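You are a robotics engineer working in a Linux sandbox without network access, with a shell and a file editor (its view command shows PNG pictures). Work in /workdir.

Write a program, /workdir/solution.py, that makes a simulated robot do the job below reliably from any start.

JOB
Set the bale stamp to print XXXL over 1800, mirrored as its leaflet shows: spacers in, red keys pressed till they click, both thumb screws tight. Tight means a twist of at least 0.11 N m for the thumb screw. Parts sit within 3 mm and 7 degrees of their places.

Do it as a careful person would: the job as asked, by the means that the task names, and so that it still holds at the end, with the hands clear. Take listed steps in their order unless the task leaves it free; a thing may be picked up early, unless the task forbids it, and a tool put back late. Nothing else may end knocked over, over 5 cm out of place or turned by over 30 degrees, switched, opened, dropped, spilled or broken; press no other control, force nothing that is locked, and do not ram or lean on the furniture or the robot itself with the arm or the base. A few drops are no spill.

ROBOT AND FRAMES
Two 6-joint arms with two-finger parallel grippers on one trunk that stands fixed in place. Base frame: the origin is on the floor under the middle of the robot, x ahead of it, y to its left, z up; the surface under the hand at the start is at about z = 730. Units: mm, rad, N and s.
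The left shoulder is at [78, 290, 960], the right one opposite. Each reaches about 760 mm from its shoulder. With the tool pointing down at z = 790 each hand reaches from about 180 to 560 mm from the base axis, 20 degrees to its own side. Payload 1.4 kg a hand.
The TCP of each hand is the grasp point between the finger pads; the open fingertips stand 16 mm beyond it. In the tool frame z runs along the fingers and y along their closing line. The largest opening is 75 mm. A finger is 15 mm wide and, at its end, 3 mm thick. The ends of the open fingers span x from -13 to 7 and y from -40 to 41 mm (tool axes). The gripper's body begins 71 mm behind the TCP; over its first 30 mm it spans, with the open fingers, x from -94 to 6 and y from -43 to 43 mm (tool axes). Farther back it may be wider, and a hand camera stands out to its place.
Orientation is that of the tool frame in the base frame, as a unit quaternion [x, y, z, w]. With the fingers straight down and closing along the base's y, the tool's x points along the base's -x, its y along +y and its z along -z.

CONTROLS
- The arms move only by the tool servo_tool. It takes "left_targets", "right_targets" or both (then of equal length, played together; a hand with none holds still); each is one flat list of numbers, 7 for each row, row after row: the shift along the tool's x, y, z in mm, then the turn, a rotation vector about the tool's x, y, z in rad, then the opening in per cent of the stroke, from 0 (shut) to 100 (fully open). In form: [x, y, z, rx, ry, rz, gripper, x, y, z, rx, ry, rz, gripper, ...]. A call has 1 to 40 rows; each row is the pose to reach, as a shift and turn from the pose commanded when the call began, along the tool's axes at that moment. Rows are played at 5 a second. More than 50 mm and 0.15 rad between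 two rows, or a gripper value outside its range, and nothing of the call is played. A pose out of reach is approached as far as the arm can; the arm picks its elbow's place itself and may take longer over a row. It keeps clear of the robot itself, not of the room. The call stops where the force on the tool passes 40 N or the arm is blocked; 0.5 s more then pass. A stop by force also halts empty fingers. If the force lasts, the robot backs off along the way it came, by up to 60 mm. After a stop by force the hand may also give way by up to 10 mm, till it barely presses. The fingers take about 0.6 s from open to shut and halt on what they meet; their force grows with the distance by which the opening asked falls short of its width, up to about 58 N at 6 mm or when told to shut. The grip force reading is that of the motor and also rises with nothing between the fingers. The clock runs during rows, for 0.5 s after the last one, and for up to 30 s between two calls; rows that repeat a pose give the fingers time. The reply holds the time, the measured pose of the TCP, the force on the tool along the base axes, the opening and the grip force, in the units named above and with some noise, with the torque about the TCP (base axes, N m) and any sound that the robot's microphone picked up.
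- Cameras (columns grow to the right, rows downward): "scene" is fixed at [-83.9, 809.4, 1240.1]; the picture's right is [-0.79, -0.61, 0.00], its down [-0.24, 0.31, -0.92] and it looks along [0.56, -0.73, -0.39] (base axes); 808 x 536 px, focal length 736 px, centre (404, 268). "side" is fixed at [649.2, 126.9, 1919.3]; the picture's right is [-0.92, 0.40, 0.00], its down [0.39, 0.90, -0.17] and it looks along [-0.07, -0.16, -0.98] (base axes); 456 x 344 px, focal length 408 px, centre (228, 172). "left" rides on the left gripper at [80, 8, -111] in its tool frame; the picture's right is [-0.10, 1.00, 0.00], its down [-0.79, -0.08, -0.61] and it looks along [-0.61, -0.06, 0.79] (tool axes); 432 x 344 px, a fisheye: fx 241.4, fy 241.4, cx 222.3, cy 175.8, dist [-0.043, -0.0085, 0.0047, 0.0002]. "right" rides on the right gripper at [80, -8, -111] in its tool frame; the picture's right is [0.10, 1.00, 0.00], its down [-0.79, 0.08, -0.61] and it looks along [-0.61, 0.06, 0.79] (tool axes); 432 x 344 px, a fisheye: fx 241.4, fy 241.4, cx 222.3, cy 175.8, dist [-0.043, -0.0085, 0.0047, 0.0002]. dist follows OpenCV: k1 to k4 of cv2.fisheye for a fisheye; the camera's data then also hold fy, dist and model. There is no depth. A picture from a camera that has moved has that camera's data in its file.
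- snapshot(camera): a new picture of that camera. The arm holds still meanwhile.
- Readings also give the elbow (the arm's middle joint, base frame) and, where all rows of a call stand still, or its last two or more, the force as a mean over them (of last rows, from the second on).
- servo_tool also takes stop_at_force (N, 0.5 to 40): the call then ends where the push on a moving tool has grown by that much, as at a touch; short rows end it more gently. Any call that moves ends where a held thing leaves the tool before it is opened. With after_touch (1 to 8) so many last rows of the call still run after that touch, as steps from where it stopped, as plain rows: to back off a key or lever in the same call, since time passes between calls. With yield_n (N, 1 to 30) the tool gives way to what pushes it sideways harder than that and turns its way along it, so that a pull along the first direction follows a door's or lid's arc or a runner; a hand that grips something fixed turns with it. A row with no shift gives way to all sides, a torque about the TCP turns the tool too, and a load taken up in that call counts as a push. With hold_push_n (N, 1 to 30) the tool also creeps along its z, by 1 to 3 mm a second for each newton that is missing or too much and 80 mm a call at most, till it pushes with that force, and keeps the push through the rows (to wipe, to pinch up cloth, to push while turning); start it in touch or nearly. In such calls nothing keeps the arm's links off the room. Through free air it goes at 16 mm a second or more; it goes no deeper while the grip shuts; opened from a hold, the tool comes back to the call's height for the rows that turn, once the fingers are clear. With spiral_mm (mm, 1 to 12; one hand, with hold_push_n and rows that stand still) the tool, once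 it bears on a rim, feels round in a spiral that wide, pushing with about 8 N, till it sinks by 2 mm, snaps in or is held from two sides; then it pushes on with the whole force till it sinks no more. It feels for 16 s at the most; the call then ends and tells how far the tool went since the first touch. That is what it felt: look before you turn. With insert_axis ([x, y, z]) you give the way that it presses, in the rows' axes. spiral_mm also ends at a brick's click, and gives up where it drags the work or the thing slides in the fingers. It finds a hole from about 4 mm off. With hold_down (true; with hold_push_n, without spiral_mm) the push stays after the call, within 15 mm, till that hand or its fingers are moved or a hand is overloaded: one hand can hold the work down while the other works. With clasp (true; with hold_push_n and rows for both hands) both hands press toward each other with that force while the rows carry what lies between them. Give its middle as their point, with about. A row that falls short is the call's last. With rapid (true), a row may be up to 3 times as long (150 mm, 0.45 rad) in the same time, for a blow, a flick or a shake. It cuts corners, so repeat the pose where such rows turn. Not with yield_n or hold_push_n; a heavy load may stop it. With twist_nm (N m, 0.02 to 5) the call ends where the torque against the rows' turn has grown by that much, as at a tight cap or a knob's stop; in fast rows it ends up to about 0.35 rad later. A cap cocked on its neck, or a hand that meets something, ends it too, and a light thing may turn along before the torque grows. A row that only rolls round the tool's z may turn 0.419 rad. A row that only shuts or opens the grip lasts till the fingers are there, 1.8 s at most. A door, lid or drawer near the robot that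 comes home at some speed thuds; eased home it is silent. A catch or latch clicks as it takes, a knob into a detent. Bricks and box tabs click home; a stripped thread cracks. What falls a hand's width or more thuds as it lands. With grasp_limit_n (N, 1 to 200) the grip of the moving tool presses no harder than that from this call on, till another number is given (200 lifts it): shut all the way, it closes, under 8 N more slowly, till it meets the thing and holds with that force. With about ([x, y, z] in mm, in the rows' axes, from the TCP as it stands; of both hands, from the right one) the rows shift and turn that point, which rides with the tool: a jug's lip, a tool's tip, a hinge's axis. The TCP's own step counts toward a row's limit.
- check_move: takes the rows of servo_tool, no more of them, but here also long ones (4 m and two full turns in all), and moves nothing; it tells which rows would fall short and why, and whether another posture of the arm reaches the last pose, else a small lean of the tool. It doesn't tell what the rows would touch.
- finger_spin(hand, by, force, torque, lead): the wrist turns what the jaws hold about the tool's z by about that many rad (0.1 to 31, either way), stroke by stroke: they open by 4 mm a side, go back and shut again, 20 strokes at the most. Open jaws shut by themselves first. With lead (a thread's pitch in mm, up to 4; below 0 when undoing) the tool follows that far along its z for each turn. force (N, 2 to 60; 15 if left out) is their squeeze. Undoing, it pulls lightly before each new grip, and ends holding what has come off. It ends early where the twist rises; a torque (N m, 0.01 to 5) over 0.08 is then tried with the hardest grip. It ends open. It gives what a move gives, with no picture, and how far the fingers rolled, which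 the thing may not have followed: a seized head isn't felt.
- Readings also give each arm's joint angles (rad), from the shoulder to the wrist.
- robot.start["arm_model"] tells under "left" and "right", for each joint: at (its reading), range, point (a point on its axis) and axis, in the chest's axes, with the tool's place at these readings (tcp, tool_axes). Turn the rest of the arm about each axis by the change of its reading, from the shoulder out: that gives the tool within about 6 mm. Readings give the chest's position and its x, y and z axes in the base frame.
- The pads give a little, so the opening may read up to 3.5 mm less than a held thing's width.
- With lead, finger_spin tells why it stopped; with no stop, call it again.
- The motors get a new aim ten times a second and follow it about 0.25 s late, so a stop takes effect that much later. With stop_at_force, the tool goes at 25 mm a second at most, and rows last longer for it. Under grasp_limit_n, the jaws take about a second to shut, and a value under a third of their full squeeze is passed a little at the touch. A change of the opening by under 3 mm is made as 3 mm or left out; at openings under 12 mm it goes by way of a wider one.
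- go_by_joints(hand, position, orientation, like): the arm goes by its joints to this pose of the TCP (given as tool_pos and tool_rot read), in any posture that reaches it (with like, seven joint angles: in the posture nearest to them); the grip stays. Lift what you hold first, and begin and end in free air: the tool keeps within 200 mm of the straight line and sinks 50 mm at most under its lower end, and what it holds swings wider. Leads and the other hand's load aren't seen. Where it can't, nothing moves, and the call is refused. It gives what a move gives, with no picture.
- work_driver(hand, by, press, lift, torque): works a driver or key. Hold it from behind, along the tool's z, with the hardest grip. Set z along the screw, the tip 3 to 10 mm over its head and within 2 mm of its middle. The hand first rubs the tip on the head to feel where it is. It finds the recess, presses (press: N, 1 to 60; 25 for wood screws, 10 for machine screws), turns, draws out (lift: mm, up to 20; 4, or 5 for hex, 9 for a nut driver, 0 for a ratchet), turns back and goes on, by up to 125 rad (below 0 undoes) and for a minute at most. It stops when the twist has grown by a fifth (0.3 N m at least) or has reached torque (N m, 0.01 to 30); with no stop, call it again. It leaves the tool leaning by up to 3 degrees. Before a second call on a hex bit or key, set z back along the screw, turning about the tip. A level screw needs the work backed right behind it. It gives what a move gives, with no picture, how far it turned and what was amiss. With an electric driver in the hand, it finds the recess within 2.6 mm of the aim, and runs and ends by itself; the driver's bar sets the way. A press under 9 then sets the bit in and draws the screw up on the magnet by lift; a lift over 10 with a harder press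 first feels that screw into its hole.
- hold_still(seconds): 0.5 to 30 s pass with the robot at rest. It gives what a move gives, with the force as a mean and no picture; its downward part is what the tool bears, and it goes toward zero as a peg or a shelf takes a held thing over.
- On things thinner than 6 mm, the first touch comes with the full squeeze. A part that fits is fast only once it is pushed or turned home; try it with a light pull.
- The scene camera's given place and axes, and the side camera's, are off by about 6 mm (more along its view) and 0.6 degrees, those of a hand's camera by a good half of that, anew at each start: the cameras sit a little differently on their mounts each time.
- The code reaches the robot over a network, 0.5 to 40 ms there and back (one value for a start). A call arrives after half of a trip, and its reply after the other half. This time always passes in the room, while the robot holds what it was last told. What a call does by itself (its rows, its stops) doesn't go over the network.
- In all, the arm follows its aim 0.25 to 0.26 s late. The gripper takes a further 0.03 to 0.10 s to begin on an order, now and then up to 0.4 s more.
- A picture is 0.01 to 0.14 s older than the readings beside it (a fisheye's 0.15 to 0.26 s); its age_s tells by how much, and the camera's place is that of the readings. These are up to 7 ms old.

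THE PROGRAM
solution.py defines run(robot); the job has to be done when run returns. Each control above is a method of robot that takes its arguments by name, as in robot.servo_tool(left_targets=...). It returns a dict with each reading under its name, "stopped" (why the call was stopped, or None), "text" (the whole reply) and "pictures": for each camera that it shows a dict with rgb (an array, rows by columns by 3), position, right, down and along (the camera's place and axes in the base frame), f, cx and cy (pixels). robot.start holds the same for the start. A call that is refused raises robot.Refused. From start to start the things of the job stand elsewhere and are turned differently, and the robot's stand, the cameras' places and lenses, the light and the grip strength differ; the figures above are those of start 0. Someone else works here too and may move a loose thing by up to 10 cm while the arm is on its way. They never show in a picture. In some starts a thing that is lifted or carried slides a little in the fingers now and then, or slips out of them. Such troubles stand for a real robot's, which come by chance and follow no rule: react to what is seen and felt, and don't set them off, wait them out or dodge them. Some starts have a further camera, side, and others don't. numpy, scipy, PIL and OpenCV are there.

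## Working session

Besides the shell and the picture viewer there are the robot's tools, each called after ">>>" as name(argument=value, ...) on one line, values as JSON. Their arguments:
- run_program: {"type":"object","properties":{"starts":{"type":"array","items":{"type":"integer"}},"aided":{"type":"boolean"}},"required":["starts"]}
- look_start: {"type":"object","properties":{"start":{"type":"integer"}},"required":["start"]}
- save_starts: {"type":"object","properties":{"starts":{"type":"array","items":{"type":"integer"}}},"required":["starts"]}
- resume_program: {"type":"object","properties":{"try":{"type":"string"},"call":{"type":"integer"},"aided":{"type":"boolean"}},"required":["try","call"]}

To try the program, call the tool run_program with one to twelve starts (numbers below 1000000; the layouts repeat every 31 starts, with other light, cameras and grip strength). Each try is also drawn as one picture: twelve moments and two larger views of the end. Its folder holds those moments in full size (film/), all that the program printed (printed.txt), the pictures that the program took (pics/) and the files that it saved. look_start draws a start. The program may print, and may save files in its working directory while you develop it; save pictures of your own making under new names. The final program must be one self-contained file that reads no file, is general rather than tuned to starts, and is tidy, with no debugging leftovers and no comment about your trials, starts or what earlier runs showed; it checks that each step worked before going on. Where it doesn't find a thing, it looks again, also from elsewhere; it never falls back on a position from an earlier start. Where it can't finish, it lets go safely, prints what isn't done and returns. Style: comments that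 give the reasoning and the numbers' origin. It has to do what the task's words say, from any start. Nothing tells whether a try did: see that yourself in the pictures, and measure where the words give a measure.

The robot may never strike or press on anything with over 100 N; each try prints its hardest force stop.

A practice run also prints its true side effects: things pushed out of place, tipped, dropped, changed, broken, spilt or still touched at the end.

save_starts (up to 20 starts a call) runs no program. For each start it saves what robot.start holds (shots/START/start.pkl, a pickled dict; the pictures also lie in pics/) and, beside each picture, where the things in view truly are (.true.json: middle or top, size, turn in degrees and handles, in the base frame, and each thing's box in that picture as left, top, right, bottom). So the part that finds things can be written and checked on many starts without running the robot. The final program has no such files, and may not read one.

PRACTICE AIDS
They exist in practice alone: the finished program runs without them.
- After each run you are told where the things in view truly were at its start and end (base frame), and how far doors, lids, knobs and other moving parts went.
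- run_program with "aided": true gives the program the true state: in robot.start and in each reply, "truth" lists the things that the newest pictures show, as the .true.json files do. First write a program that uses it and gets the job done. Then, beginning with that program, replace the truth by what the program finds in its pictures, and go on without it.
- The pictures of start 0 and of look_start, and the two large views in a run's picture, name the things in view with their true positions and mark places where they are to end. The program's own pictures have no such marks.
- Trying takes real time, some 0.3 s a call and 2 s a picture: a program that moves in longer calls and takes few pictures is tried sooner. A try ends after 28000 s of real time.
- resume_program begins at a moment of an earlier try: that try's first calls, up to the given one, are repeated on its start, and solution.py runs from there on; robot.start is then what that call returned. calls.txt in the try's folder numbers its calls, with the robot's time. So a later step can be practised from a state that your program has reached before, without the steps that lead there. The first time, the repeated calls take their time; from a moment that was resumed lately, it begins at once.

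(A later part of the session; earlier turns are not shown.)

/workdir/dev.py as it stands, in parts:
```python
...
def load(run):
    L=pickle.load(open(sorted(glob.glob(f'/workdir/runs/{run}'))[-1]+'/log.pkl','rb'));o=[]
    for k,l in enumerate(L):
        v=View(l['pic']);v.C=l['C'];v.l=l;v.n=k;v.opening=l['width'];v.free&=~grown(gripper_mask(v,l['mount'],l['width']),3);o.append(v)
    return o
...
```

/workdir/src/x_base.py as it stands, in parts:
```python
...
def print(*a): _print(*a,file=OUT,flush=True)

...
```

>>> run_program(starts=[12,2,20,30,0,16], aided=true)

```text
start 12: the program ran to its end; ended at 1405 s after 563 calls; force stops 0; side effects: none; picture: runs/017_start12/film.png
truly, at the start (base frame, mm): letter x type middle [229.0, 168.0, 752.0], turned -63.0 degrees; letter x type middle [447.0, 389.0, 752.0], turned 156.0 degrees; letter x type middle [306.0, 400.0, 752.0], turned 128.0 degrees; letter l type middle [528.0, 126.0, 752.0], turned -122.0 degrees; spacer block middle [271.0, 144.0, 750.0], turned 75.0 degrees; figure one type middle [476.0, 273.0, 752.0], turned -156.0 degrees; figure eight type middle [274.0, 80.0, 752.0], turned 103.0 degrees; figure nought type middle [372.0, 374.0, 752.0], turned 93.0 degrees; figure nought type middle [334.0, 71.0, 752.0], turned 39.0 degrees; spacer block middle [321.0, 126.0, 750.0], turned 1.0 degrees; locking key middle [454.0, -109.0, 751.0], turned -159.0 degrees; locking key middle [279.0, -63.0, 751.0], turned 10.0 degrees; thumb screw middle [526.0, -69.0, 751.0], turned 62.0 degrees; thumb screw middle [221.0, 90.0, 751.0], turned -76.0 degrees; figure seven type middle [270.0, 226.0, 752.0], turned -85.0 degrees; letter m type middle [335.0, 164.0, 752.0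], turned -95.0 degrees
truly, at the end (base frame, mm): letter x type middle [466.0, 91.0, 760.0], turned 84.0 degrees; letter x type middle [462.0, 51.0, 760.0], turned 84.0 degrees; letter x type middle [464.0, 71.0, 760.0], turned 84.0 degrees; letter l type middle [468.0, 110.0, 760.0], turned -96.0 degrees; spacer block middle [470.0, 128.0, 758.0], turned -96.0 degrees; figure one type middle [406.0, 54.0, 760.0], turned -96.0 degrees; figure eight type middle [408.0, 71.0, 760.0], turned 84.0 degrees; figure nought type middle [412.0, 113.0, 760.0], turned 84.0 degrees; figure nought type middle [410.0, 92.0, 760.0], turned -96.0 degrees; spacer block middle [414.0, 132.0, 758.0], turned -96.0 degrees; locking key middle [417.0, 149.0, 759.0], turned -96.0 degrees; locking key middle [472.0, 143.0, 759.0], turned 84.0 degrees; thumb screw middle [448.0, 184.0, 760.0], turned 49.0 degrees; thumb screw middle [431.0, 13.0, 760.0], turned -62.0 degrees; small square tray middle [320.0, -390.0, 741.0], turned -90.0 degrees; thread reel middle [365.0, -280.0, 757.0], turned 90.0 degrees
83 TROUBLE no loose screw was found
113 undone []
1133 99

start 2: the program ran to its end; ended at 1148 s after 425 calls; force stops 0; side effects: none; picture: runs/017_start2/film.png
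truly, at the start (base frame, mm): letter x type middle [375.0, 49.0, 752.0], turned 154.0 degrees; letter x type middle [431.0, 110.0, 752.0], turned 59.0 degrees; letter x type middle [361.0, -4.0, 752.0], turned -51.0 degrees; letter l type middle [321.0, -63.0, 752.0], turned 124.0 degrees; spacer block middle [441.0, 49.0, 750.0], turned -40.0 degrees; figure one type middle [538.0, 270.0, 752.0], turned -111.0 degrees; figure eight type middle [519.0, 343.0, 752.0], turned 75.0 degrees; figure nought type middle [324.0, 379.0, 752.0], turned -67.0 degrees; figure nought type middle [400.0, 398.0, 752.0], turned 168.0 degrees; spacer block middle [426.0, -191.0, 750.0], turned 84.0 degrees; locking key middle [534.0, -102.0, 751.0], turned -90.0 degrees; locking key middle [340.0, -127.0, 751.0], turned -34.0 degrees; thumb screw middle [647.0, -10.0, 751.0], turned -67.0 degrees; thumb screw middle [513.0, -183.0, 751.0], turned -134.0 degrees; figure seven type middle [370.0, 226.0, 752.0], turned -85.0 degrees; letter m type middle [435.0, 164.0, 752.0], turned -95.0 degrees
truly, at the end (base frame, mm): letter x type middle [481.0, -15.0, 760.0], turned -110.0 degrees; letter x type middle [488.0, 4.0, 760.0], turned 70.0 degrees; letter x type middle [494.0, 23.0, 760.0], turned 70.0 degrees; letter l type middle [500.0, 40.0, 760.0], turned -110.0 degrees; spacer block middle [507.0, 56.0, 758.0], turned -110.0 degrees; figure one type middle [427.0, 1.0, 760.0], turned -110.0 degrees; figure eight type middle [433.0, 18.0, 760.0], turned 70.0 degrees; figure nought type middle [440.0, 37.0, 760.0], turned -110.0 degrees; figure nought type middle [447.0, 57.0, 760.0], turned -110.0 degrees; spacer block middle [454.0, 75.0, 758.0], turned 70.0 degrees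; locking key middle [459.0, 89.0, 759.0], turned -110.0 degrees; locking key middle [512.0, 73.0, 759.0], turned -108.0 degrees; thumb screw middle [647.0, -10.0, 751.0], turned -67.0 degrees; thumb screw middle [513.0, -183.0, 751.0], turned -134.0 degrees; small square tray middle [420.0, -390.0, 741.0], turned -90.0 degrees; spare label bundle middle [385.0, -278.0, 742.0], turned -84.0 degrees
67 TROUBLE a key did not click
80 TROUBLE a key did not click
93 TROUBLE a key did not click
106 TROUBLE a key did not click
119 TROUBLE a key did not click
119 undone [11, 12, 13]
895 144

start 20: the program ran to its end; ended at 1764 s after 761 calls; force stops 0; side effects: none; picture: runs/017_start20/film.png
truly, at the start (base frame, mm): letter x type middle [468.0, 236.0, 752.0], turned 111.0 degrees; letter x type middle [536.0, 162.0, 752.0], turned 3.0 degrees; letter x type middle [470.0, 89.0, 752.0], turned -32.0 degrees; letter l type middle [260.0, 149.0, 742.0], turned -179.0 degrees; spacer block middle [351.0, -40.0, 750.0], turned -90.0 degrees; figure one type middle [329.0, 268.0, 752.0], turned -115.0 degrees; figure eight type middle [297.0, -247.0, 752.0], turned 62.0 degrees; figure nought type middle [552.0, 90.0, 752.0], turned 143.0 degrees; figure nought type middle [366.0, 168.0, 752.0], turned -121.0 degrees; spacer block middle [572.0, -242.0, 750.0], turned 95.0 degrees; locking key middle [592.0, -299.0, 751.0], turned -129.0 degrees; locking key middle [363.0, -175.0, 751.0], turned -77.0 degrees; thumb screw middle [420.0, -286.0, 751.0], turned -161.0 degrees; thumb screw middle [590.0, -179.0, 751.0], turned -90.0 degrees; blue work board middle [435.0, -50.0, 742.0], turned -90.0 degrees; stamp type holder middle [495.0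, -89.0, 749.0], turned -90.0 degrees
truly, at the end (base frame, mm): letter x type middle [534.0, -48.0, 760.0], turned 83.0 degrees; letter x type middle [531.0, -68.0, 760.0], turned -97.0 degrees; letter x type middle [529.0, -88.0, 760.0], turned -97.0 degrees; letter l type middle [536.0, -29.0, 760.0], turned -97.0 degrees; spacer block middle [538.0, -12.0, 758.0], turned -97.0 degrees; figure one type middle [474.0, -84.0, 760.0], turned -97.0 degrees; figure eight type middle [475.0, -67.0, 760.0], turned 83.0 degrees; figure nought type middle [478.0, -46.0, 760.0], turned 83.0 degrees; figure nought type middle [480.0, -25.0, 760.0], turned 83.0 degrees; spacer block middle [482.0, -6.0, 758.0], turned 83.0 degrees; locking key middle [484.0, 11.0, 759.0], turned -95.0 degrees; locking key middle [540.0, 5.0, 759.0], turned -97.0 degrees; thumb screw middle [517.0, 46.0, 760.0], turned 134.0 degrees; thumb screw middle [497.0, -125.0, 760.0], turned -70.0 degrees; spare label bundle middle [335.0, -428.0, 742.0], turned -84.0 degrees; thread reel middle [415.0, -430.0, 757.0], turned 90.0 degrees
22 TROUBLE a part slipped out of the fingers
144 undone []
1459 118

start 30: the program ran to its end; ended at 1160 s after 418 calls; force stops 0; side effects: none; picture: runs/017_start30/film.png
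truly, at the start (base frame, mm): letter x type middle [398.0, 96.0, 752.0], turned 124.0 degrees; letter x type middle [587.0, 418.0, 752.0], turned 79.0 degrees; letter x type middle [387.0, 16.0, 752.0], turned 139.0 degrees; letter l type middle [544.0, 311.0, 752.0], turned -144.0 degrees; spacer block middle [624.0, 212.0, 750.0], turned 91.0 degrees; figure one type middle [502.0, 320.0, 752.0], turned -115.0 degrees; figure eight type middle [354.0, 77.0, 752.0], turned 97.0 degrees; figure nought type middle [429.0, 336.0, 752.0], turned -157.0 degrees; figure nought type middle [387.0, 461.0, 752.0], turned 45.0 degrees; spacer block middle [563.0, -133.0, 750.0], turned 81.0 degrees; locking key middle [456.0, 178.0, 751.0], turned 0.0 degrees; locking key middle [330.0, 122.0, 751.0], turned -73.0 degrees; thumb screw middle [471.0, -132.0, 751.0], turned -153.0 degrees; thumb screw middle [374.0, 143.0, 751.0], turned 14.0 degrees; spare label bundle middle [385.0, -228.0, 742.0], turned -84.0 degrees; thread reel middle [465.0, -230.0, 757.0], turned 90.0 degrees
truly, at the end (base frame, mm): letter x type middle [464.0, -10.0, 760.0], turned 70.0 degrees; letter x type middle [478.0, 28.0, 760.0], turned -110.0 degrees; letter x type middle [472.0, 9.0, 760.0], turned 70.0 degrees; letter l type middle [485.0, 46.0, 760.0], turned -110.0 degrees; spacer block middle [438.0, 81.0, 758.0], turned 70.0 degrees; figure one type middle [411.0, 8.0, 760.0], turned -110.0 degrees; figure eight type middle [417.0, 24.0, 760.0], turned 70.0 degrees; figure nought type middle [424.0, 43.0, 760.0], turned -110.0 degrees; figure nought type middle [431.0, 63.0, 760.0], turned 70.0 degrees; spacer block middle [491.0, 62.0, 758.0], turned 70.0 degrees; locking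 key middle [444.0, 95.0, 760.0], turned 70.0 degrees; locking key middle [497.0, 78.0, 759.0], turned 70.0 degrees; thumb screw middle [471.0, -132.0, 751.0], turned -153.0 degrees; thumb screw middle [374.0, 143.0, 751.0], turned 14.0 degrees; small square tray middle [420.0, -340.0, 741.0], turned -90.0 degrees; figure seven type middle [370.0, 276.0, 752.0], turned -85.0 degrees
52 TROUBLE the spacer is not where it was
81 TROUBLE a key did not click
94 TROUBLE a key did not click
107 TROUBLE a key did not click
120 TROUBLE a key did not click
120 undone [11, 12, 13]
895 145

start 0: the program ran to its end; ended at 1268 s after 486 calls; force stops 0; side effects: none; picture: runs/017_start0/film.png
truly, at the start (base frame, mm): letter x type middle [393.0, 57.0, 752.0], turned 30.0 degrees; letter x type middle [329.0, 327.0, 752.0], turned -40.0 degrees; letter x type middle [527.0, 214.0, 752.0], turned 6.0 degrees; letter l type middle [323.0, 236.0, 752.0], turned 121.0 degrees; spacer block middle [506.0, -226.0, 750.0], turned 126.0 degrees; figure one type middle [583.0, 314.0, 752.0], turned -96.0 degrees; figure eight type middle [466.0, -79.0, 752.0], turned 87.0 degrees; figure nought type middle [460.0, 216.0, 752.0], turned -13.0 degrees; figure nought type middle [426.0, 388.0, 741.0], turned -176.0 degrees; spacer block middle [679.0, -261.0, 741.0], turned -114.0 degrees; locking key middle [378.0, -94.0, 751.0], turned 99.0 degrees; locking key middle [582.0, -227.0, 751.0], turned 5.0 degrees; thumb screw middle [311.0, -5.0, 741.0], turned -100.0 degrees; thumb screw middle [343.0, -166.0, 751.0], turned -167.0 degrees; figure seven type middle [370.0, 176.0, 752.0], turned -85.0 degrees; spare label bundle middle [385.0, -328.0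, 742.0], turned -84.0 degrees
truly, at the end (base frame, mm): letter x type middle [528.0, -70.0, 760.0], turned 112.0 degrees; letter x type middle [520.0, -51.0, 760.0], turned -68.0 degrees; letter x type middle [512.0, -33.0, 760.0], turned -68.0 degrees; letter l type middle [505.0, -15.0, 760.0], turned -68.0 degrees; spacer block middle [498.0, 0.0, 758.0], turned 112.0 degrees; figure one type middle [477.0, -93.0, 760.0], turned -68.0 degrees; figure eight type middle [470.0, -77.0, 760.0], turned 113.0 degrees; figure nought type middle [462.0, -58.0, 760.0], turned -67.0 degrees; figure nought type middle [454.0, -38.0, 760.0], turned 113.0 degrees; spacer block middle [447.0, -19.0, 758.0], turned -68.0 degrees; locking key middle [492.0, 17.0, 760.0], turned 113.0 degrees; locking key middle [583.0, -227.0, 751.0], turned 5.0 degrees; thumb screw middle [311.0, -5.0, 741.0], turned -100.0 degrees; thumb screw middle [344.0, -167.0, 751.0], turned -166.0 degrees; spare label bundle middle [385.0, -328.0, 742.0], turned -84.0 degrees; small square tray middle [420.0, -440.0, 741.0], turned -90.0 degrees
62 TROUBLE the spacer does not stand in its channel
84 TROUBLE the spacer did not go into its channel
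111 TROUBLE a key did not click
124 TROUBLE a key did not click
137 TROUBLE a key did not click
137 undone [10, 11, 12, 13]
945 158

start 16: the program ran to its end; ended at 850 s after 268 calls; force stops 0; side effects: bs x is still touched; picture: runs/017_start16/film.png
truly, at the start (base frame, mm): letter x type middle [347.0, 206.0, 752.0], turned -9.0 degrees; letter x type middle [456.0, 287.0, 752.0], turned -86.0 degrees; letter x type middle [338.0, -71.0, 752.0], turned 7.0 degrees; letter l type middle [327.0, 147.0, 752.0], turned 119.0 degrees; spacer block middle [538.0, -297.0, 750.0], turned -135.0 degrees; figure one type middle [395.0, 19.0, 752.0], turned -139.0 degrees; figure eight type middle [327.0, -169.0, 752.0], turned -53.0 degrees; figure nought type middle [444.0, -60.0, 752.0], turned 61.0 degrees; figure nought type middle [559.0, 204.0, 752.0], turned -44.0 degrees; spacer block middle [406.0, -136.0, 750.0], turned -108.0 degrees; locking key middle [620.0, -130.0, 751.0], turned -16.0 degrees; locking key middle [671.0, -69.0, 737.0], turned 166.0 degrees; thumb screw middle [443.0, -296.0, 751.0], turned 119.0 degrees; thumb screw middle [666.0, -217.0, 742.0], turned -87.0 degrees; figure seven type middle [370.0, 126.0, 752.0], turned -85.0 degrees; letter m type middle [435.0, 64.0, 752.0], turned -95.0 degrees
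truly, at the end (base frame, mm): letter x type middle [524.0, -103.0, 760.0], turned -67.0 degrees; letter x type middle [328.0, -382.0, 878.0], turned -92.0 degrees; letter x type middle [516.0, -84.0, 760.0], turned 113.0 degrees; letter l type middle [327.0, 147.0, 752.0], turned 119.0 degrees; spacer block middle [538.0, -297.0, 750.0], turned -135.0 degrees; figure one type middle [395.0, 19.0, 752.0], turned -139.0 degrees; figure eight type middle [327.0, -169.0, 752.0], turned -53.0 degrees; figure nought type middle [361.0, -141.0, 752.0], turned -60.0 degrees; figure nought type middle [559.0, 204.0, 752.0], turned -44.0 degrees; spacer block middle [406.0, -136.0, 750.0], turned -108.0 degrees; locking key middle [620.0, -130.0, 751.0], turned -15.0 degrees; locking key middle [671.0, -69.0, 737.0], turned 166.0 degrees; thumb screw middle [443.0, -296.0, 751.0], turned 119.0 degrees; thumb screw middle [666.0, -217.0, 742.0], turned -87.0 degrees; spare label bundle middle [385.0, -378.0, 742.0], turned -84.0 degrees; thread reel middle [465.0, -380.0, 757.0], turned 90.0 degrees
29 TROUBLE a part slipped out of the fingers
47 TROUBLE the X did not go into its channel
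49 TROUBLE the X did not come to rest as it was put down
73 TROUBLE the X did not come to rest as it was put down
96 TROUBLE the fingers did not close on the narrow as it was seen
96 undone [2, 3, 4, 5, 6, 7, 8, 9, 10, 11, 12, 13]
641 135
```

```bash
cd /workdir && cat lg.sh; ./lg.sh 017_start2 56 69 | cut -c1-200; echo ======; ./lg.sh 017_start30 70 82 | cut -c1-200
```

```text
#!/bin/bash
# lg.sh run from to : the log between two looks, without tours
awk -v a=$2 -v b=$3 '/^  look /{n=$2} n>=a&&n<=b' runs/$1/out.txt | grep -v ' tour \|^still\|^survey' | sed -E 's/ M \[[^]]*\]//; s/  +/ /g; s/\[ /[/g; s/(\.[0-9])[0-9]\]/\1]/g' | cut -c1-${4:-130}
 look 56 r carry [-0.1 -0.42 -0.1] 0.84 0.79 [61.3 -16.83 -19.5] 
in hand [-2.00 0.36 0.5]
 land r set_block h25 off [0. 0.4 3.1] lag [0 -1 -13 22 8 8] [0.0, -0.2, 2.3] [0.76 1.01 1.09 0.58 1.38 -0.4]
 in [-7.05 0.34 5.1] r 550.0 at [17.74 -30.7 45.1] F [0.0, -0.2, 2.3] w 20.8
 slid [2.17 0.6 2.5] 9 r 554.0 at [27.03 -33.8 42.5] F [2.0, 4.0, -1.3] w 20.8
 down [1.75 0.54 -0.7 ] r 554.9 at [26.74 -33.81 39.2] F [-0.4, 0.6, 0.1] w 20.8
 look 57 r set_block [0.36 -0.37 -0.0] 0.84 0.72 [61.55 -16.92 -19.5] 
stands spacer 0.63 0.68
step at call 216
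transfer key [226.79 -145.27 11. ] [0. 0. 1.] left 0.32 True tilt 12 [27.57 24.86 19. ] [0. 0. 1.]
 land l take h12 off [-1.4 -1.5 -2.9] lag [0 0 5 7 7 10] [1.2, -2.5, -1.2] [0.98 1.1 0.83 1.04 1.65 0.4]
 look 58 l take [0.51 -1.3 -1.2] 0.81 0.80 [61.24 -16.9 -19.5] 
refit [-0.2 0.29 0. 0. 0. -0.0] 0.69
 shut l 578.7 at [226.31 -146.67 30.8] F [1.0, -1.3, 6.5] w 20.8
 look 59 l carry [0.82 -1.32 -0.6] 0.76 0.76 [61.55 -16.82 -19.5] 
in hand [-3.00 0.27 0.5]
 in [-12.09 0.92 15.2] l 588.2 at [17.05 29.54 56.1] F [0.8, -0.1, 1.2] w 20.8
 slid [2.21 2.97 14.5] 3 l 589.9 at [31.14 26.6 55.4] F [0.1, 0.1, 0.9] w 20.8
 down [2.52 -1.41 1.6] l 592.0 at [30.13 22.67 42.5] F [2.2, -0.8, 8.9] w 20.8
 look 60 l set_block [0.57 -0.8 -0.2] 0.75 0.67 [61.48 -16.99 -19.6] 
stands key 0.70 0.67
step at call 230
 look 61 l press [0.95 0.18 0.1] 0.66 0.81 [61.36 -16.86 -19.6] 
EVENT 608.3 None snap
 press 11 l 608.3 at [27.7 24.4 45.5] F [-2.7, 0.7, 12.4] w 0.0
step at call 237
transfer key [201.39 49.68 11. ] [0. 0. 1.] right 0.43 True tilt 25 [7.69 -27.46 19. ] [0. 0. 1.]
 look 62 r take [-0.53 0.61 0.9 ] 0.74 0.75 [61.98 -16.62 -19.6] 
refit [-0.1 -0.25 0. 0. 0. -0.0] 0.56
 shut r 627.4 at [204.06 50.02 31.5] F [-3.1, -0.2, 2.4] w 20.8
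 look 63 r carry [0.5 -0.69 -0.7 ] 0.84 0.75 [61.42 -16.76 -19.6] 
in hand [2.00 0.29 0.4]
 in [-12.83 1.14 16.5] r 635.5 at [-0.21 -23.44 54.4] F [0.0, -0.5, 1.4] w 20.8
 slid [2.71 0.77 13. ] 3 r 637.2 at [14.28 -28.85 50.9 ] F [1.7, 2.1, -0.7] w 20.8
 down [2.23 -0.46 0.6 ] r 639.3 at [13.43 -29.8 38.4] F [-2.2, -2.2, 2.3] w 20.8
 look 64 r set_block [-0.02 -0.38 -0.0] 0.86 0.81 [61.65 -16.84 -19.6] 
stands key 0.55 0.64
 look 65 r set_block [0.96 0.14 0.1 ] 0.75 0.52 [61.76 -17.01 -19.5] 
stands key 0.65 0.59
step at call 253
 look 66 l press [0.63 0.33 0.7] 0.68 0.65 [61.59 -16.76 -19.5] 
 press 29 l 679.5 at [7.58 -31.78 37.0] F [-4.6, 3.3, 36.1] w 0.0
 land l press h12 off [0.4 0.8 3.2] lag [0 -7 -4 13 11 4] [0.1, 1.0, -0.2] [0.48 0.77 1.34 0.92 1.34 -1.0]
TROUBLE a key did not click
step at call 267
======
 look 70 l take [-0.79 -1.02 0.0] 0.85 0.62 [106.2 -31.78 -20.1] 
refit [-0.53 -0.5 0. 0. 0. -0.0] 0.59
 shut l 675.7 at [-71.75 24.91 28.2] F [-0.5, 0.0, 3.3] w 20.9
 look 71 l carry [-1.37 -0.15 0.4] 0.78 0.69 [105.87 -32.17 -20.2] 
in hand [-1.50 0.25 0.5]
 in [-7.34 -0.14 2.1 ] l 683.4 at [57.61 -44.35 39.1] F [-0.1, 0.1, 0.8] w 20.9
 slid [2.79 0.13 0.6] 3 l 685.2 at [67.11 -47.64 37.7] F [-0.6, 0.6, 0.6] w 20.9
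 down [3.11 -0.78 0.0] l 686.1 at [67.07 -48.59 37.1 ] F [1.3, 1.1, 7.4] w 20.9
 look 72 l set_block [-0.59 0.02 0.2] 0.83 0.59 [105.88 -32.2 -20.3] 
stands spacer 0.46 0.44
step at call 254
transfer key [27.11 -155.43 11. ] [0. 0. 1.] left 0.30 True tilt 0 [72.46 10.03 19. ] [0. 0. 1.]
 look 73 l take [0.59 0.57 0.2] 0.67 0.77 [105.5 -32.11 -20.0] 
refit [0.5 0.27 0. 0. 0. -0.0] 0.71
 shut l 706.1 at [28.3 -154.92 27.5] F [0.4, -0.8, 3.1] w 21.0
 look 74 l carry [-1.53 -1.66 -0.6] 0.87 0.63 [106.21 -32.08 -20.3] 
in hand [-1.00 0.48 0.5]
 in [-12.05 1.13 14.7] l 718.9 at [60.39 15.82 50.9] F [-0.8, 1.0, 1.0] w 21.0
 slid [1.86 0.07 14.2] 3 l 720.6 at [72.97 10.08 50.4] F [1.0, -0.1, 0.7] w 21.0
 down [3.98 -0.58 0.4] l 722.8 at [74.79 8.78 36.5] F [-2.1, 1.8, 1.3] w 21.0
 look 75 l set_block [-1.64 -1.8 -0.6] 0.88 0.61 [106.24 -32.15 -20.3] 
stands key 0.61 0.57
step at call 268
 look 76 l press [-0.24 -0.58 0.0] 0.87 0.80 [105.77 -32.25 -20.3] 
EVENT 744.2 None snap
 press 11 l 744.2 at [71.47 9.69 45.4] F [0.6, 0.8, 19.6] w 0.0
step at call 275
transfer key [-28.35 -28.79 11. ] [0. 0. 1.] left 0.16 True tilt 0 [51.97 -42.19 19. ] [0. 0. 1.]
 look 77 l take [-0.61 0.33 0.3] 0.77 0.68 [105.93 -32.03 -20.2] 
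refit [-0.02 -0.12 0. 0. 0. -0.0] 0.69
 shut l 758.4 at [-27.77 -23.65 28.3] F [-2.4, 0.5, 2.5] w 20.9
 look 78 l carry [-0.4 -0.21 0.4] 0.83 0.60 [106.15 -32.23 -20.3] 
in hand [-0.50 0.58 0.6]
 in [-11.64 0.29 13.5] l 767.6 at [36.2 -35.92 50.1] F [-0.2, -0.2, 0.6] w 20.9
 slid [3.48 -0.81 12.2] 3 l 769.4 at [50. -42.12 48.7] F [1.4, -0.9, 0.1] w 20.9
 down [3.45 -0.67 0.5] l 771.5 at [50.01 -42.03 37.1] F [-0.1, -0.1, 4.2] w 20.9
 look 79 l set_block [-0.64 -0.11 0.3] 0.84 0.56 [106.16 -32.32 -20.2] 
stands key 0.62 0.58
step at call 288
 look 80 l press [0.63 0.19 0.6] 0.85 0.66 [105.69 -31.93 -20.2] 
 press 26 l 800.9 at [48.57 -46.14 38.5] F [-3.3, 2.3, 34.8] w 0.0
TROUBLE a key did not click
step at call 301
```

```bash
cd /workdir && cat src/i_plan.py; cat ov.py
```

```text
# ======================================================================================
# Planning the grips. A part goes into the holder in one transfer if some grip suits both
# ends. Otherwise it is put down on the way: to turn it, to pass it to the other hand, or
# to roll it onto another face by picking it up at one tilt and putting it down at another.
# ======================================================================================

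PINCH = np.array([1.0, 0.0, 11.5])  # the middle of the pads' last 10 mm, in the tool frame
# Beyond these tilts the fingers' heel, or the camera, is lower than the fingertips.
TILTS = np.array([-36, -25, -12, 0, 12, 25, 38, 50]) * DEG
SETTING_HEIGHT = WALL_TOP - PLATE_TOP + 1.5  # fingertips this far up a block clear the walls
QUARTER_TURNED = np.array([[np.argmax((TURNS * (rz(-k * np.pi / 2) @ R)).sum((1, 2))) for R in TURNS]
                           for k in range(4)])

Slot = collections.namedtuple("Slot", "kind T")
Grip = collections.namedtuple("Grip", "cost arm tool opening width")
Transfer = collections.namedtuple("Transfer", "cost grip goal final")  # goal: the part's pose


def pinching(point, heading, tilt):
    """The tool's pose with its pinch over the point and its fingertips down to the point's level."""
    dip = 5 * np.cos(tilt) + 6 * abs(np.sin(tilt))
    return tool_pose(point + dip * UP, heading, tilt) @ pose(-PINCH)


PINCHINGS = np.array([[pinching(np.zeros(3), heading, tilt) for tilt in TILTS] for heading in HEADINGS])


def awkwardness(arm, poses):
    """The cost of working at each pose, in transfers; infinite if it or its approach is out of reach."""
    ease = np.minimum(arm.ease(poses), arm.ease(raised(poses, 50)))
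    return np.where(ease > 0, 0.3 * ramp(ease, 0.25, 0) + 0.6 * (1 + poses[..., 2, 2]), np.inf)


def twins(kind):
    """The turns about its z that leave a part of that kind looking the same."""
    count = {"L": 1, "1": 1, "wide": 4, "narrow": 4, "screw": len(HEADINGS)}.get(kind, 2)
    return np.array([pose(R=rz(2 * np.pi * k / count)) for k in range(count)])


def grips(arms, part, heights):
    """All the ways to take hold of the part that are in reach and touch nothing else."""
    shape, R = part.shape, part.T[:3, :3]
    body = apply(part.T, shape.corners[:24])  # all of a block, or the head of a screw
    middle, foot = body.mean(0), apply(part.T, shape.corners)[:, 2].min()
    if not shape.round:
        axis = R[:, np.argmin(np.abs(R[2]))]
        skews = np.abs(wrapped(HEADINGS, np.pi / 2))
    elif abs(R[2, 2]) < 0.95:
        axis, skews = R[:, 2], np.abs(wrapped(HEADINGS, np.pi)) * 3
    else:
        axis, skews = R[:, 0], 0 * HEADINGS
    tools, costs = [], []
    for height, ahead in itertools.product((2.5, 5, 8, SETTING_HEIGHT, 15, 19), (0, -3, 3.5)):
        bite = body[:, 2].max() - foot - height
        if bite > 2.4:
            tool = pose([*middle[:2], foot + height], rz(np.arctan2(axis[1], axis[0]))) @ PINCHINGS
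            tool[..., :3, 3] += ahead * np.cross(tool[..., :3, 1], UP)
            off_middle = norm(tool[..., :3, :] @ np.r_[PINCH, 1] - middle, axis=-1)
            # A grip on two corners holds too, but the part may twist in it: a last resort.
            cost = off_middle / (8 if shape.round else 40) + (0.9 * (skews > 0.1) + skews)[:, None]
            cost += 2 * ramp(bite, 6, 4)
            tools.append(tool[skews < 0.8].reshape(-1, 4, 4))
            costs.append(cost[skews < 0.8].ravel())
    tools, costs = np.vstack(tools), np.concatenate(costs)
    widths = np.round(np.ptp(tools[:, :3, 1] @ body.T, axis=1))
    found = []
    for arm, width in itertools.product(arms, np.unique(widths)):
        cost = costs + awkwardness(arm, tools)
        left = np.nonzero((widths == width) & np.isfinite(cost))[0]
        for play, spare, risk in ((5, 4, 0), (4, 1.5, 0.2), (2.2, 0.3, 0.7)):
            clear = heights.headroom(tools[left], hand_points(arm.hand, width + 2 * play, spare)) > 1
            found += [Grip(cost[i] + risk, arm, tools[i], width + 2 * play, width) for i in left[clear]]
            left = left[~clear]
    return found


def setting_costs(arm, slot, tools, heights):
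    """The cost of setting a part into its slot with the tool at each of the poses."""
    cost, own = awkwardness(arm, tools), inv(slot.T) @ tools
    if slot.kind == "screw":
        cost[np.abs(own[..., 2, 1]) > 0.05] = np.inf
    else:
        # The pads must hold a block by its depth: that lines it up with the channel.
        cost[np.abs(own[..., 1, 1]) < 0.998] = np.inf
        # Pressed down, the soft wrist buckles and the fingertips stray away from under it.
        # That had better be toward the rest of the row.
        cost += 0.7 * np.maximum(-own[..., 0, :3] @ unit(WRIST_TO_TCP), 0)
    usable = np.isfinite(cost)
    clear = heights.headroom(tools[usable], hand_points(arm.hand, 32, 1.5)) > 0.7
    cost[usable] += np.where(clear, 0, np.inf)
    return cost


def parking_costs(arms, heights, keep_off):
    """Free spots on the board, and the cost of each grip there, by arm, spot, heading and tilt."""
    spots = level_points(np.arange(-280, 281, 35), np.arange(-125, 126, 25)).reshape(-1, 3)
    around = spots[:, None] + np.vstack([circle((0, 0, 0), r, 20) for r in (0, 10, 20, 30)])
    spots = spots[np.maximum(heights.at(around), keep_off.at(around)).max(1) < 1]
    tools = np.array([pose(spot + 8 * UP) @ PINCHINGS for spot in spots])
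    costs = np.array([awkwardness(arm, tools) for arm in arms])
    for arm, cost in zip(arms, costs):
        usable = np.isfinite(cost)
        clear = heights.headroom(tools[usable], hand_points(arm.hand, 34, 5)) > 2
        cost[usable] += np.where(clear, 0, np.inf)
    return spots, costs


def costs_to_go(arms, kind, slot, parking, heights):
    """What it still costs to set a part that is put down, by spot, the hand's heading, and
    the part's turn (one of TURNS) relative to that heading. Found by value iteration."""
    shape = SHAPES[kind]
    upright, axis_across = TURNS[:, 2, 2] == 1, TURNS[:, 1, 2] != 0
    held = np.full((len(arms), len(TILTS), len(TURNS)), np.inf)
    for (a, arm), j, ahead in itertools.product(enumerate(arms), np.nonzero(upright)[0], (0, -3, 3.5)):
        own = pose(R=TURNS[j].T) @ pose([ahead, 0, SETTING_HEIGHT - shape.size[2] / 2]) @ PINCHINGS[0]
        tools = (slot.T @ twins(kind))[:, None] @ own
        held[a, :, j] = np.minimum(held[a, :, j], setting_costs(arm, slot, tools, heights).min(0))
    for _ in range(5):
        pick = (parking[..., None] + held[:, None, None]).min((0, 3)) + 9 * shape.round * axis_across
        to_go = 1 + np.min([np.roll(pick, -6 * k, 1)[..., QUARTER_TURNED[k]] for k in range(4)], 0)
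        if shape.round:
            to_go[..., upright] += 1.5  # a screw that is stood on its tip may topple
        put = (parking[..., None] + to_go[:, :, None]).min((1, 2))
        for t, u, quarter in itertools.product(range(len(TILTS)), range(len(TILTS)), (-1, 0, 1)):
            rolled = [np.argmax((TURNS * (ry(quarter * np.pi / 2) @ R)).sum((1, 2))) for R in TURNS]
            slant = slant_cost(TILTS[t] - TILTS[u] - quarter * np.pi / 2)
            held[:, t] = np.minimum(held[:, t], put[:, u, rolled] + slant)
    return np.minimum(to_go, 9)


def slant_cost(angle):
    """The cost of letting go of a part at a slant; from up to 20 degrees it drops onto its face."""
    return np.where(np.abs(angle) < 20 * DEG, 0.5 * (angle / (20 * DEG)) ** 2, np.inf)


def plan_transfer(arms, part, slot, heights, keep_off=None):
    """The best next transfer of the part toward its slot, or None if it cannot be gripped.

    With a keep_off map the part is only to be put aside, somewhere off that map's heights."""
    options, best = grips(arms, part, heights), Transfer(np.inf, None, None, False)
    goals = slot.T @ twins(part.kind)
    for arm in arms if keep_off is None else []:
        own = [grip for grip in options if grip.arm is arm]
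        if own:
            tools = goals[:, None] @ (inv(part.T) @ [grip.tool for grip in own])
            cost = setting_costs(arm, slot, tools, heights) + [grip.cost for grip in own]
            k, i = np.unravel_index(cost.argmin(), cost.shape)
            if cost[k, i] < best.cost:
                best = Transfer(cost[k, i], own[i], goals[k], True)
    if options and best.cost > 1.2:
        spots, parking = parking_costs(arms, heights, keep_off or heights)
        to_go = costs_to_go(arms, part.kind, slot, parking, heights)
        to_go += norm(spots - part.place, axis=1)[:, None, None] / 2000
        best = best_detour(arms, part, options, spots, parking, to_go, heights, best)
    return best if best.grip else None


def best_detour(arms, part, options, spots, parking, to_go, heights, best):
    """The transfer to a parking spot that beats the best one so far, else that one."""
    @functools.cache
    def put_down(a, t, skew, j):
        cost = parking[a, :, :, t] + np.roll(to_go[..., j], -skew, 1)
        return cost.min(), *np.unravel_index(cost.argmin(), cost.shape)

    skewed = np.array([rz(skew * HEADINGS[1]) @ TURNS for skew in range(6)])
    for grip in sorted(options, key=lambda grip: grip.cost):
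        held = inv(grip.tool) @ part.T
        if part.shape.round:
            held = squared(held)
        for t in range(len(TILTS)) if grip.cost + to_go.min() < best.cost else []:
            traces = (skewed * (PINCHINGS[0, t] @ held)[:3, :3]).sum((2, 3))
            skew, j = np.unravel_index(traces.argmax(), traces.shape)
            cost, s, h = put_down(arms.index(grip.arm), t, skew, j)
            cost += grip.cost + slant_cost(np.arccos(min((traces.max() - 1) / 2, 1)))
            if cost < best.cost:
                goal = resting(part.shape, (PINCHINGS[h, t] @ held)[:3, :3], spots[s], 0)
                if heights.headroom(goal @ inv(held), hand_points(grip.arm.hand, grip.opening, 2)) > 1.5:
                    best = Transfer(cost, grip, goal @ inv(held) @ inv(grip.tool) @ part.T, False)
    return best


def between_pads(part, held, width):
    """The part's pose in the hand once the pads have centred it and squared it up, from its
    pose before and the width that they hold; None if the part cannot be that wide."""
    held, size = pose(held[:3, 3] * [1, 0, 1], held[:3, :3]), part.shape.size
    if part.kind == "spacer" and abs(held[1, 0]) < 0.5 and abs(size[np.abs(held[1, :3]).argmax()] - width) > 0.55:
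        held = held @ pose(R=rx(np.pi / 2))  # its height and its depth, 1 mm apart, were mixed up
    leeway = 2.5 if part.kind in ("wide", "narrow") else 1.5
    faces = [k for k in range(3) if abs(held[1, k]) > 0.55 and abs(size[k] - width) < leeway]
    if faces and not part.shape.round:
        normal = max((held[:3, k] * np.sign(held[1, k]) for k in faces), key=lambda normal: normal[1])
        axis = np.cross(normal, [0, 1, 0])
        return nudged(held, np.r_[0, 0, 0, unit(axis) * np.arcsin(norm(axis))])
    return held if abs(np.ptp(apply(held, part.shape.corners[:24])[:, 1]) - width) < 3 else None


def squared(held):
    """A round part's pose in the hand, spun so that its y lies along the closing line."""
    return held @ pose(R=rz(np.arctan2(-held[1, 0], held[1, 1])))


from dev import *
# ov.py run cols scale crop idx... : views with the believed holder and parts drawn in
run=sys.argv[1];V=load(run);cols=int(sys.argv[2]);s=float(sys.argv[3]);x0,y0,x1,y1=eval(sys.argv[4]);o=[]
for k in sys.argv[5:]:
    v=V[int(k)];l=v.l;im=big(l['pic']['rgb'][y0:y1,x0:x1]*1.15,s);label(im,k+' '+l['tag'])
    P=lambda p:v.project(p)-[x0,y0]
    if l['H'] is not None: dots(im,P(apply(l['H'],np.vstack([PLATE_OUTLINE,WALL_EDGES]).mean(1))),s,(255,255,0),.7)
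    for kind,T,seat in l['parts']: dots(im,P(apply(T,SHAPES[kind].corners)),s,(0,255,0),1)
    if l['held']: dots(im,P(apply(l['tool']@l['held'][1],SHAPES[l['held'][0]].corners)),s,(255,0,255),1)
    o.append(im)
show(o,cols)
```

```bash
cd /workdir && sed -n 1,60p src/e_parts.py; grep -n "press" runs/017_start{2,30,0,12,20}/out.txt | grep -v look | cut -c1-170; python ov.py 017_start2 3 2 100,60,340,300 60 61 64 65 66 79
```

```text
# ======================================================================================
# The loose parts. A part's frame lies in its middle, with z out of its face, y toward the
# top of its sign and x along the row; set in the holder, it has the holder's axes.
# ======================================================================================

DEPTH, RELIEF = 22.0, 2.0  # all blocks are as deep as a channel; the signs stand proud
TYPE_WIDTH = {"X": 20, "L": 18, "1": 15, "8": 20, "0": 22, "7": 17, "M": 23}
# The 24 ways in which a block can lie with its edges along given axes.
TURNS = np.round(Rotation.create_group("O").as_matrix())
FACES = [np.round(R) for R in (np.eye(3), rx(np.pi / 2), ry(np.pi / 2), rx(-np.pi / 2),
                               ry(-np.pi / 2), rx(np.pi))]


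class Shape:
    """A stack of prisms, each given as (anticlockwise polygon, lower z, upper z), and points
    along their edges with the edge's direction and the normals of the two faces there."""

    def __init__(self, material, size, prisms):
        self.material, self.size = material, np.array(size, float)
        self.round = len(prisms[0][0]) > 4
        self.corners = np.vstack([p + z * UP for p, *ends in prisms for z in ends])
        if not self.round:
            self.corners = CORNERS * size
        rows = []
        for polygon, low, high in prisms:
            ahead = np.roll(polygon, -1, 0)
            sides = unit(np.cross(ahead - polygon, UP))
            for a, b, side, before in zip(polygon, ahead, sides, np.roll(sides, 1, 0)):
                for ends, other in (((a + low * UP, b + low * UP), -UP),
                                    ((a + high * UP, b + high * UP), UP),
                                    ((a + low * UP, a + high * UP), before)):
                    rows += [((p + q) / 2, q - p, side, other)
                             for p, q in cut(ends, 4, False, 0 if self.round else 1)]
        self.points, self.along, *self.normals = np.swapaxes(rows, 0, 1)
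        self.outward = unit(self.normals[0] + self.normals[1])
        self.sharp = (self.normals[0] * self.normals[1]).sum(1) < 0.5


def block(material, width, height, relief=0.0):
    outline = np.array(rectangle(-width / 2, width / 2, -DEPTH / 2, DEPTH / 2, 0))
    return Shape(material, (width, DEPTH, height), [(outline, -height / 2, height / 2 - relief)])


SHAPES = {kind: block("wood", width, 24, RELIEF) for kind, width in TYPE_WIDTH.items()}
SHAPES["spacer"], SHAPES["key"] = block("slate", 16, 21), block("red", 14, 22)
# Stand-ins for a type whose sign has not been seen yet.
SHAPES["wide"], SHAPES["narrow"] = block("wood", 21, 22), block("wood", 16.5, 22)
SHAPES["screw"] = Shape("brass", (24, 24, 22), [(circle((0, 0, 0), 12.2, 12), 2, 11),
                                                (circle((0, 0, 0), 2.6, 6), -11, -3)])
SHAPES["stand"] = Shape("wood", (22, 22, 14), [(circle((0, 0, 0), 11.2, 12), -7, 7)])
SCREW_HEAD = (pose([0, 0, 4.5]), (21, 21, 13))  # what can hide the shank: head and collar


def likeness(view, shape, poses, boxes):
    """How well the shape's edges show in the view for each of the poses (n, 4, 4).

    Returns summed scores and their summed weights. An edge scores up to 1 by the step in
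    colour across it; the outline also by having the shape's material on its inside only.
    """
    R, eye = poses[:, :3, :3], view.C[:3, 3]
runs/017_start2/out.txt:200:  press 11 l 608.3 at [27.7  24.4  45.57] F [-2.7, 0.7, 12.4] M [0.07, 0.03, -0.01] w 0.0
runs/017_start2/out.txt:217:  press 29 l 679.5 at [  7.58 -31.78  37.08] F [-4.6, 3.3, 36.1] M [0.09, 0.01, -0.04] w 0.0
runs/017_start2/out.txt:218:    land l press h12 off [0.4 0.8 3.2] lag [ 0 -7 -4 13 11  4] [0.1, 1.0, -0.2] [ 0.48  0.77  1.34  0.92  1.34 -1.07]
runs/017_start2/out.txt:240:    land l press h12 off [0.4 0.4 3.4] lag [  0 -10   1  11  10   4] [-0.5, 0.5, 1.0] [ 0.48  0.82  1.4   0.81  1.34 -1.07]
runs/017_start2/out.txt:241:  press 29 l 792.6 at [  6.4  -32.31  37.22] F [-5.3, 2.5, 36.3] M [0.09, -0.03, -0.08] w 0.0
runs/017_start2/out.txt:263:  press 29 l 906.8 at [  7.12 -32.6   36.62] F [-3.3, 2.6, 36.9] M [0.11, 0.06, -0.07] w 0.0
runs/017_start2/out.txt:284:  press 29 l 1021.0 at [  5.95 -32.51  36.43] F [-2.4, 3.5, 37.5] M [0.07, 0.01, -0.05] w 0.0
runs/017_start2/out.txt:306:  press 29 l 1139.5 at [  5.69 -31.66  36.95] F [-3.9, 1.9, 36.3] M [0.11, 0.0, -0.04] w 0.0
runs/017_start30/out.txt:232:  press 11 l 744.2 at [71.47  9.69 45.44] F [0.6, 0.8, 19.6] M [0.06, -0.05, 0.01] w 0.0
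runs/017_start30/out.txt:247:  press 26 l 800.9 at [ 48.57 -46.14  38.54] F [-3.3, 2.3, 34.8] M [0.05, -0.1, -0.05] w 0.0
runs/017_start30/out.txt:269:  press 26 l 915.4 at [ 49.46 -46.14  38.66] F [-4.4, 3.3, 35.0] M [0.03, -0.11, -0.08] w 0.0
runs/017_start30/out.txt:288:  press 26 l 1032.2 at [ 49.25 -45.54  38.49] F [-2.8, 2.7, 35.8] M [0.06, -0.09, -0.05] w 0.0
runs/017_start30/out.txt:308:  press 29 l 1152.3 at [ 49.14 -44.35  37.85] F [-3.1, 3.2, 38.6] M [0.04, -0.12, -0.04] w 0.0
runs/017_start0/out.txt:316:  press 35 l 1023.1 at [34.55  4.6  34.99] F [-4.1, 2.8, 36.8] M [0.09, 0.09, 0.01] w 0.0
runs/017_start0/out.txt:335:  press 38 l 1142.8 at [35.04  5.27 34.2 ] F [-6.5, 3.3, 34.5] M [0.1, 0.04, 0.02] w 0.0
runs/017_start0/out.txt:354:  press 38 l 1259.3 at [34.48  5.16 34.82] F [-3.7, 2.8, 36.6] M [0.09, 0.08, 0.0] w 0.0
runs/017_start0/out.txt:355:    land l press h12 off [-1.3 -1.2 -2.6] lag [-1  6 -3 11  8  6] [2.1, -2.5, -0.4] [0.58 1.06 0.83 1.01 1.61 0.09]
runs/017_start12/out.txt:181:  press 8 l 587.6 at [-41.71  84.53  46.57] F [-2.0, 0.3, 17.2] M [0.07, 0.03, -0.01] w 0.0
runs/017_start12/out.txt:198:  press 5 l 640.1 at [-45.63  28.02  47.22] F [-0.9, 1.1, 15.0] M [0.06, 0.01, 0.01] w 0.0
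runs/017_start20/out.txt:239:  press 14 l 795.4 at [-62.16  64.14  44.63] F [-1.0, 1.0, 16.7] M [0.07, 0.03, 0.0] w 0.0
runs/017_start20/out.txt:255:  press 11 r 847.9 at [-56.37   8.7   44.9 ] F [-0.4, 0.5, 16.7] M [0.01, 0.06, -0.03] w 0.0
```

View /workdir/v/a.png

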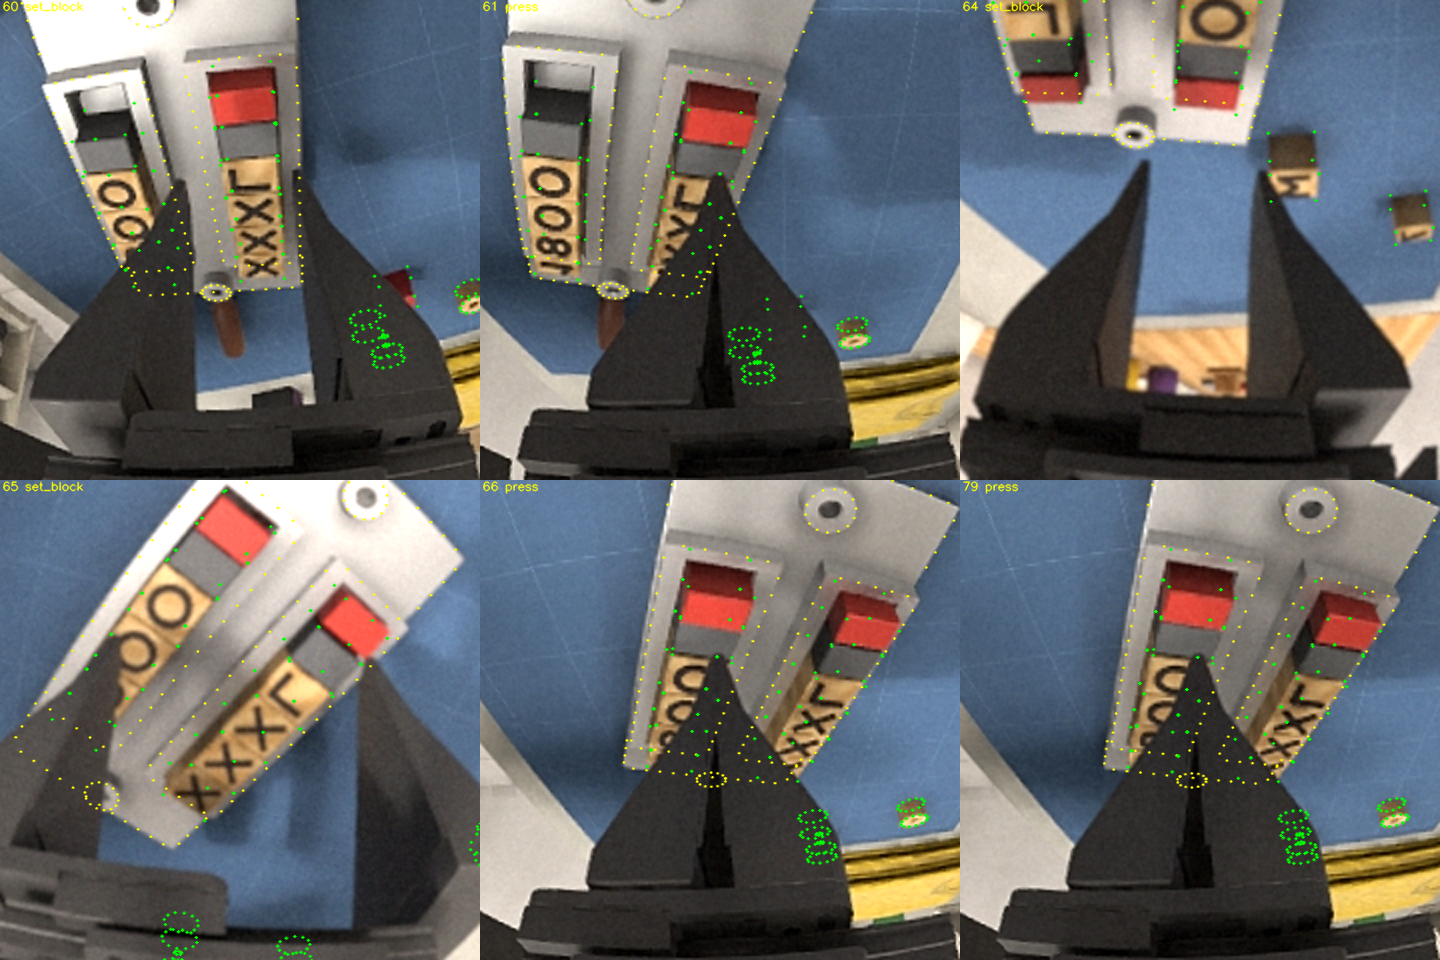

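```bash
cd /workdir && cat src/c_hand.py | sed -n 1,45p; sed -n 250,270p runs/017_start2/calls.txt | cut -c1-150; python - <<'E'
import pickle
L=pickle.load(open('runs/017_start2/log.pkl','rb'))
for k in (60,61,62,63,64,65,66,79,92):
    print(k,[(t['centre'],t.get('yaw'),t.get('tilt')) for t in L[k]['truth'] if 'key' in t['name']])
print([t for t in L[65]['truth'] if 'key' in t['name'] or 'holder' in t['name']])
E
```

```text
# ======================================================================================
# The gripper as its own camera sees it. Figures are in the tool frame; the finger's profile
# was triangulated from hand pictures at several openings.
# ======================================================================================

STROKE = 75.0
MOUNT = {hand: pose([80.5, -7.9 * s, -110.4],
                    rz(-(90 + 5.62 * s) * DEG) @ rx(37.72 * DEG) @ rz(np.pi))
         for hand, s in SIDE.items()}
MOUNT_SIGMA = np.array([3, 2, 5, 0.005, 0.005, 0.005])
TIP_Z = 16.5
# The edges that bound a finger in the picture; y counts from half the opening outward.
FINGER_FRONT = np.array([(6.8, 3.1, 14), (6.8, 4.2, 8), (6.8, 7.35, -10), (6.8, 15.5, -30),
                         (6.8, 20.5, -42)])
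FINGER_BACK = np.array([(-3.7, -0.1, 15), (-15.2, 0.3, 5), (-39.7, 1.5, -25), (-54.6, 2.1, -42)])
FINGER_END = np.array([(6.3, 0.7, 16.7), (6.3, 1.6, 16.7)])
# Its cross sections: z, the back edge's x and the outer face's y.
FINGER = np.array([(TIP_Z, -5, 2.6), (5, -14, 4.6), (-10, -26, 7.3), (-25, -38, 13.4),
                   (-42, -55, 20.5), (-55, -94, 25)])


def finger_section(row, opening, side):
    z, back, outer = row
    return np.array([(x, side * (opening / 2 + y), z) for x in (6.8, back) for y in (0, outer)])


def gripper_mask(view, mount, opening):
    """The pixels that the hand's own fingers and body cover."""
    mask = view.outline(CORNERS * [101, 124, 60] + [-43.5, 0, -88], mount)
    for side in (-1, 1):
        sections = [finger_section(row, opening, side) for row in FINGER]
        sections.append(sections[-1] - 12 * UP)
        for pair in zip(sections, sections[1:]):
            mask |= view.outline(np.vstack(pair), mount)
    return mask


def match_fingers(hand, views):
    """Finds the fingers' edges in the views, which tells how the camera sits on its mount."""
    edges = np.vstack([cut(FINGER_FRONT, 4, False), cut(FINGER_BACK, 6, False),
                       cut(FINGER_END, 0.3, False)])
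    x = np.zeros(6)
    for reach in (10, 4, 3, 1.5):
        found = [Matches(view, nudged(MOUNT[hand], x * MOUNT_SIGMA),
                         (edges + [0, view.opening / 2, 0]) * [1, side, 1], view.rgb, "step",
250 644.9 s servo_tool
251 644.9 s snapshot
252 653.5 s servo_tool
253 653.5 s snapshot
254 659.0 s servo_tool
255 664.7 s servo_tool
256 664.7 s snapshot
257 667.6 s servo_tool
258 669.0 s servo_tool
259 670.3 s servo_tool
260 671.6 s servo_tool
261 672.9 s servo_tool
262 674.2 s servo_tool
263 675.5 s servo_tool
264 676.9 s servo_tool
265 678.2 s servo_tool
266 679.5 s servo_tool
267 682.7 s servo_tool
268 688.5 s servo_tool
269 688.5 s snapshot
270 692.4 s servo_tool
60 [([534.0, -102.0, 751.0], -90.0, 0), ([511.0, 74.0, 760.0], -108.0, 0)]
61 [([534.0, -102.0, 751.0], -90.0, 0), ([511.0, 74.0, 760.0], -108.0, 0)]
62 [([534.0, -102.0, 751.0], -90.0, 0), ([511.0, 74.0, 759.0], -108.0, 0)]
63 [([461.0, 103.0, 786.0], -110.0, 1), ([511.0, 74.0, 759.0], -108.0, 0)]
64 [([457.0, 90.0, 760.0], -110.0, 0), ([511.0, 74.0, 759.0], -108.0, 0)]
65 [([457.0, 90.0, 760.0], -110.0, 0), ([511.0, 74.0, 759.0], -108.0, 0)]
66 [([457.0, 90.0, 760.0], -110.0, 0), ([511.0, 74.0, 759.0], -108.0, 0)]
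79 [([457.0, 89.0, 759.0], -110.0, 0), ([511.0, 73.0, 759.0], -108.0, 0)]
92 [([458.0, 89.0, 759.0], -110.0, 0), ([511.0, 73.0, 759.0], -108.0, 0)]
[{'name': 'locking key', 'centre': [457.0, 90.0, 760.0], 'size': [14.0, 22.0, 22.0], 'yaw': -110.0, 'tilt': 0, 'foot_top_z': [749.0, 771.0]}, {'name': 'locking key', 'centre': [511.0, 74.0, 759.0], 'size': [14.0, 22.0, 22.0], 'yaw': -108.0, 'tilt': 0, 'foot_top_z': [748.0, 770.0]}, {'name': 'stamp type holder', 'centre': [455.0, 1.0, 749.0], 'size': [278.0, 100.0, 18.0], 'yaw': -110.0, 'tilt': 0, 'foot_top_z': [740.0, 758.0]}]
```

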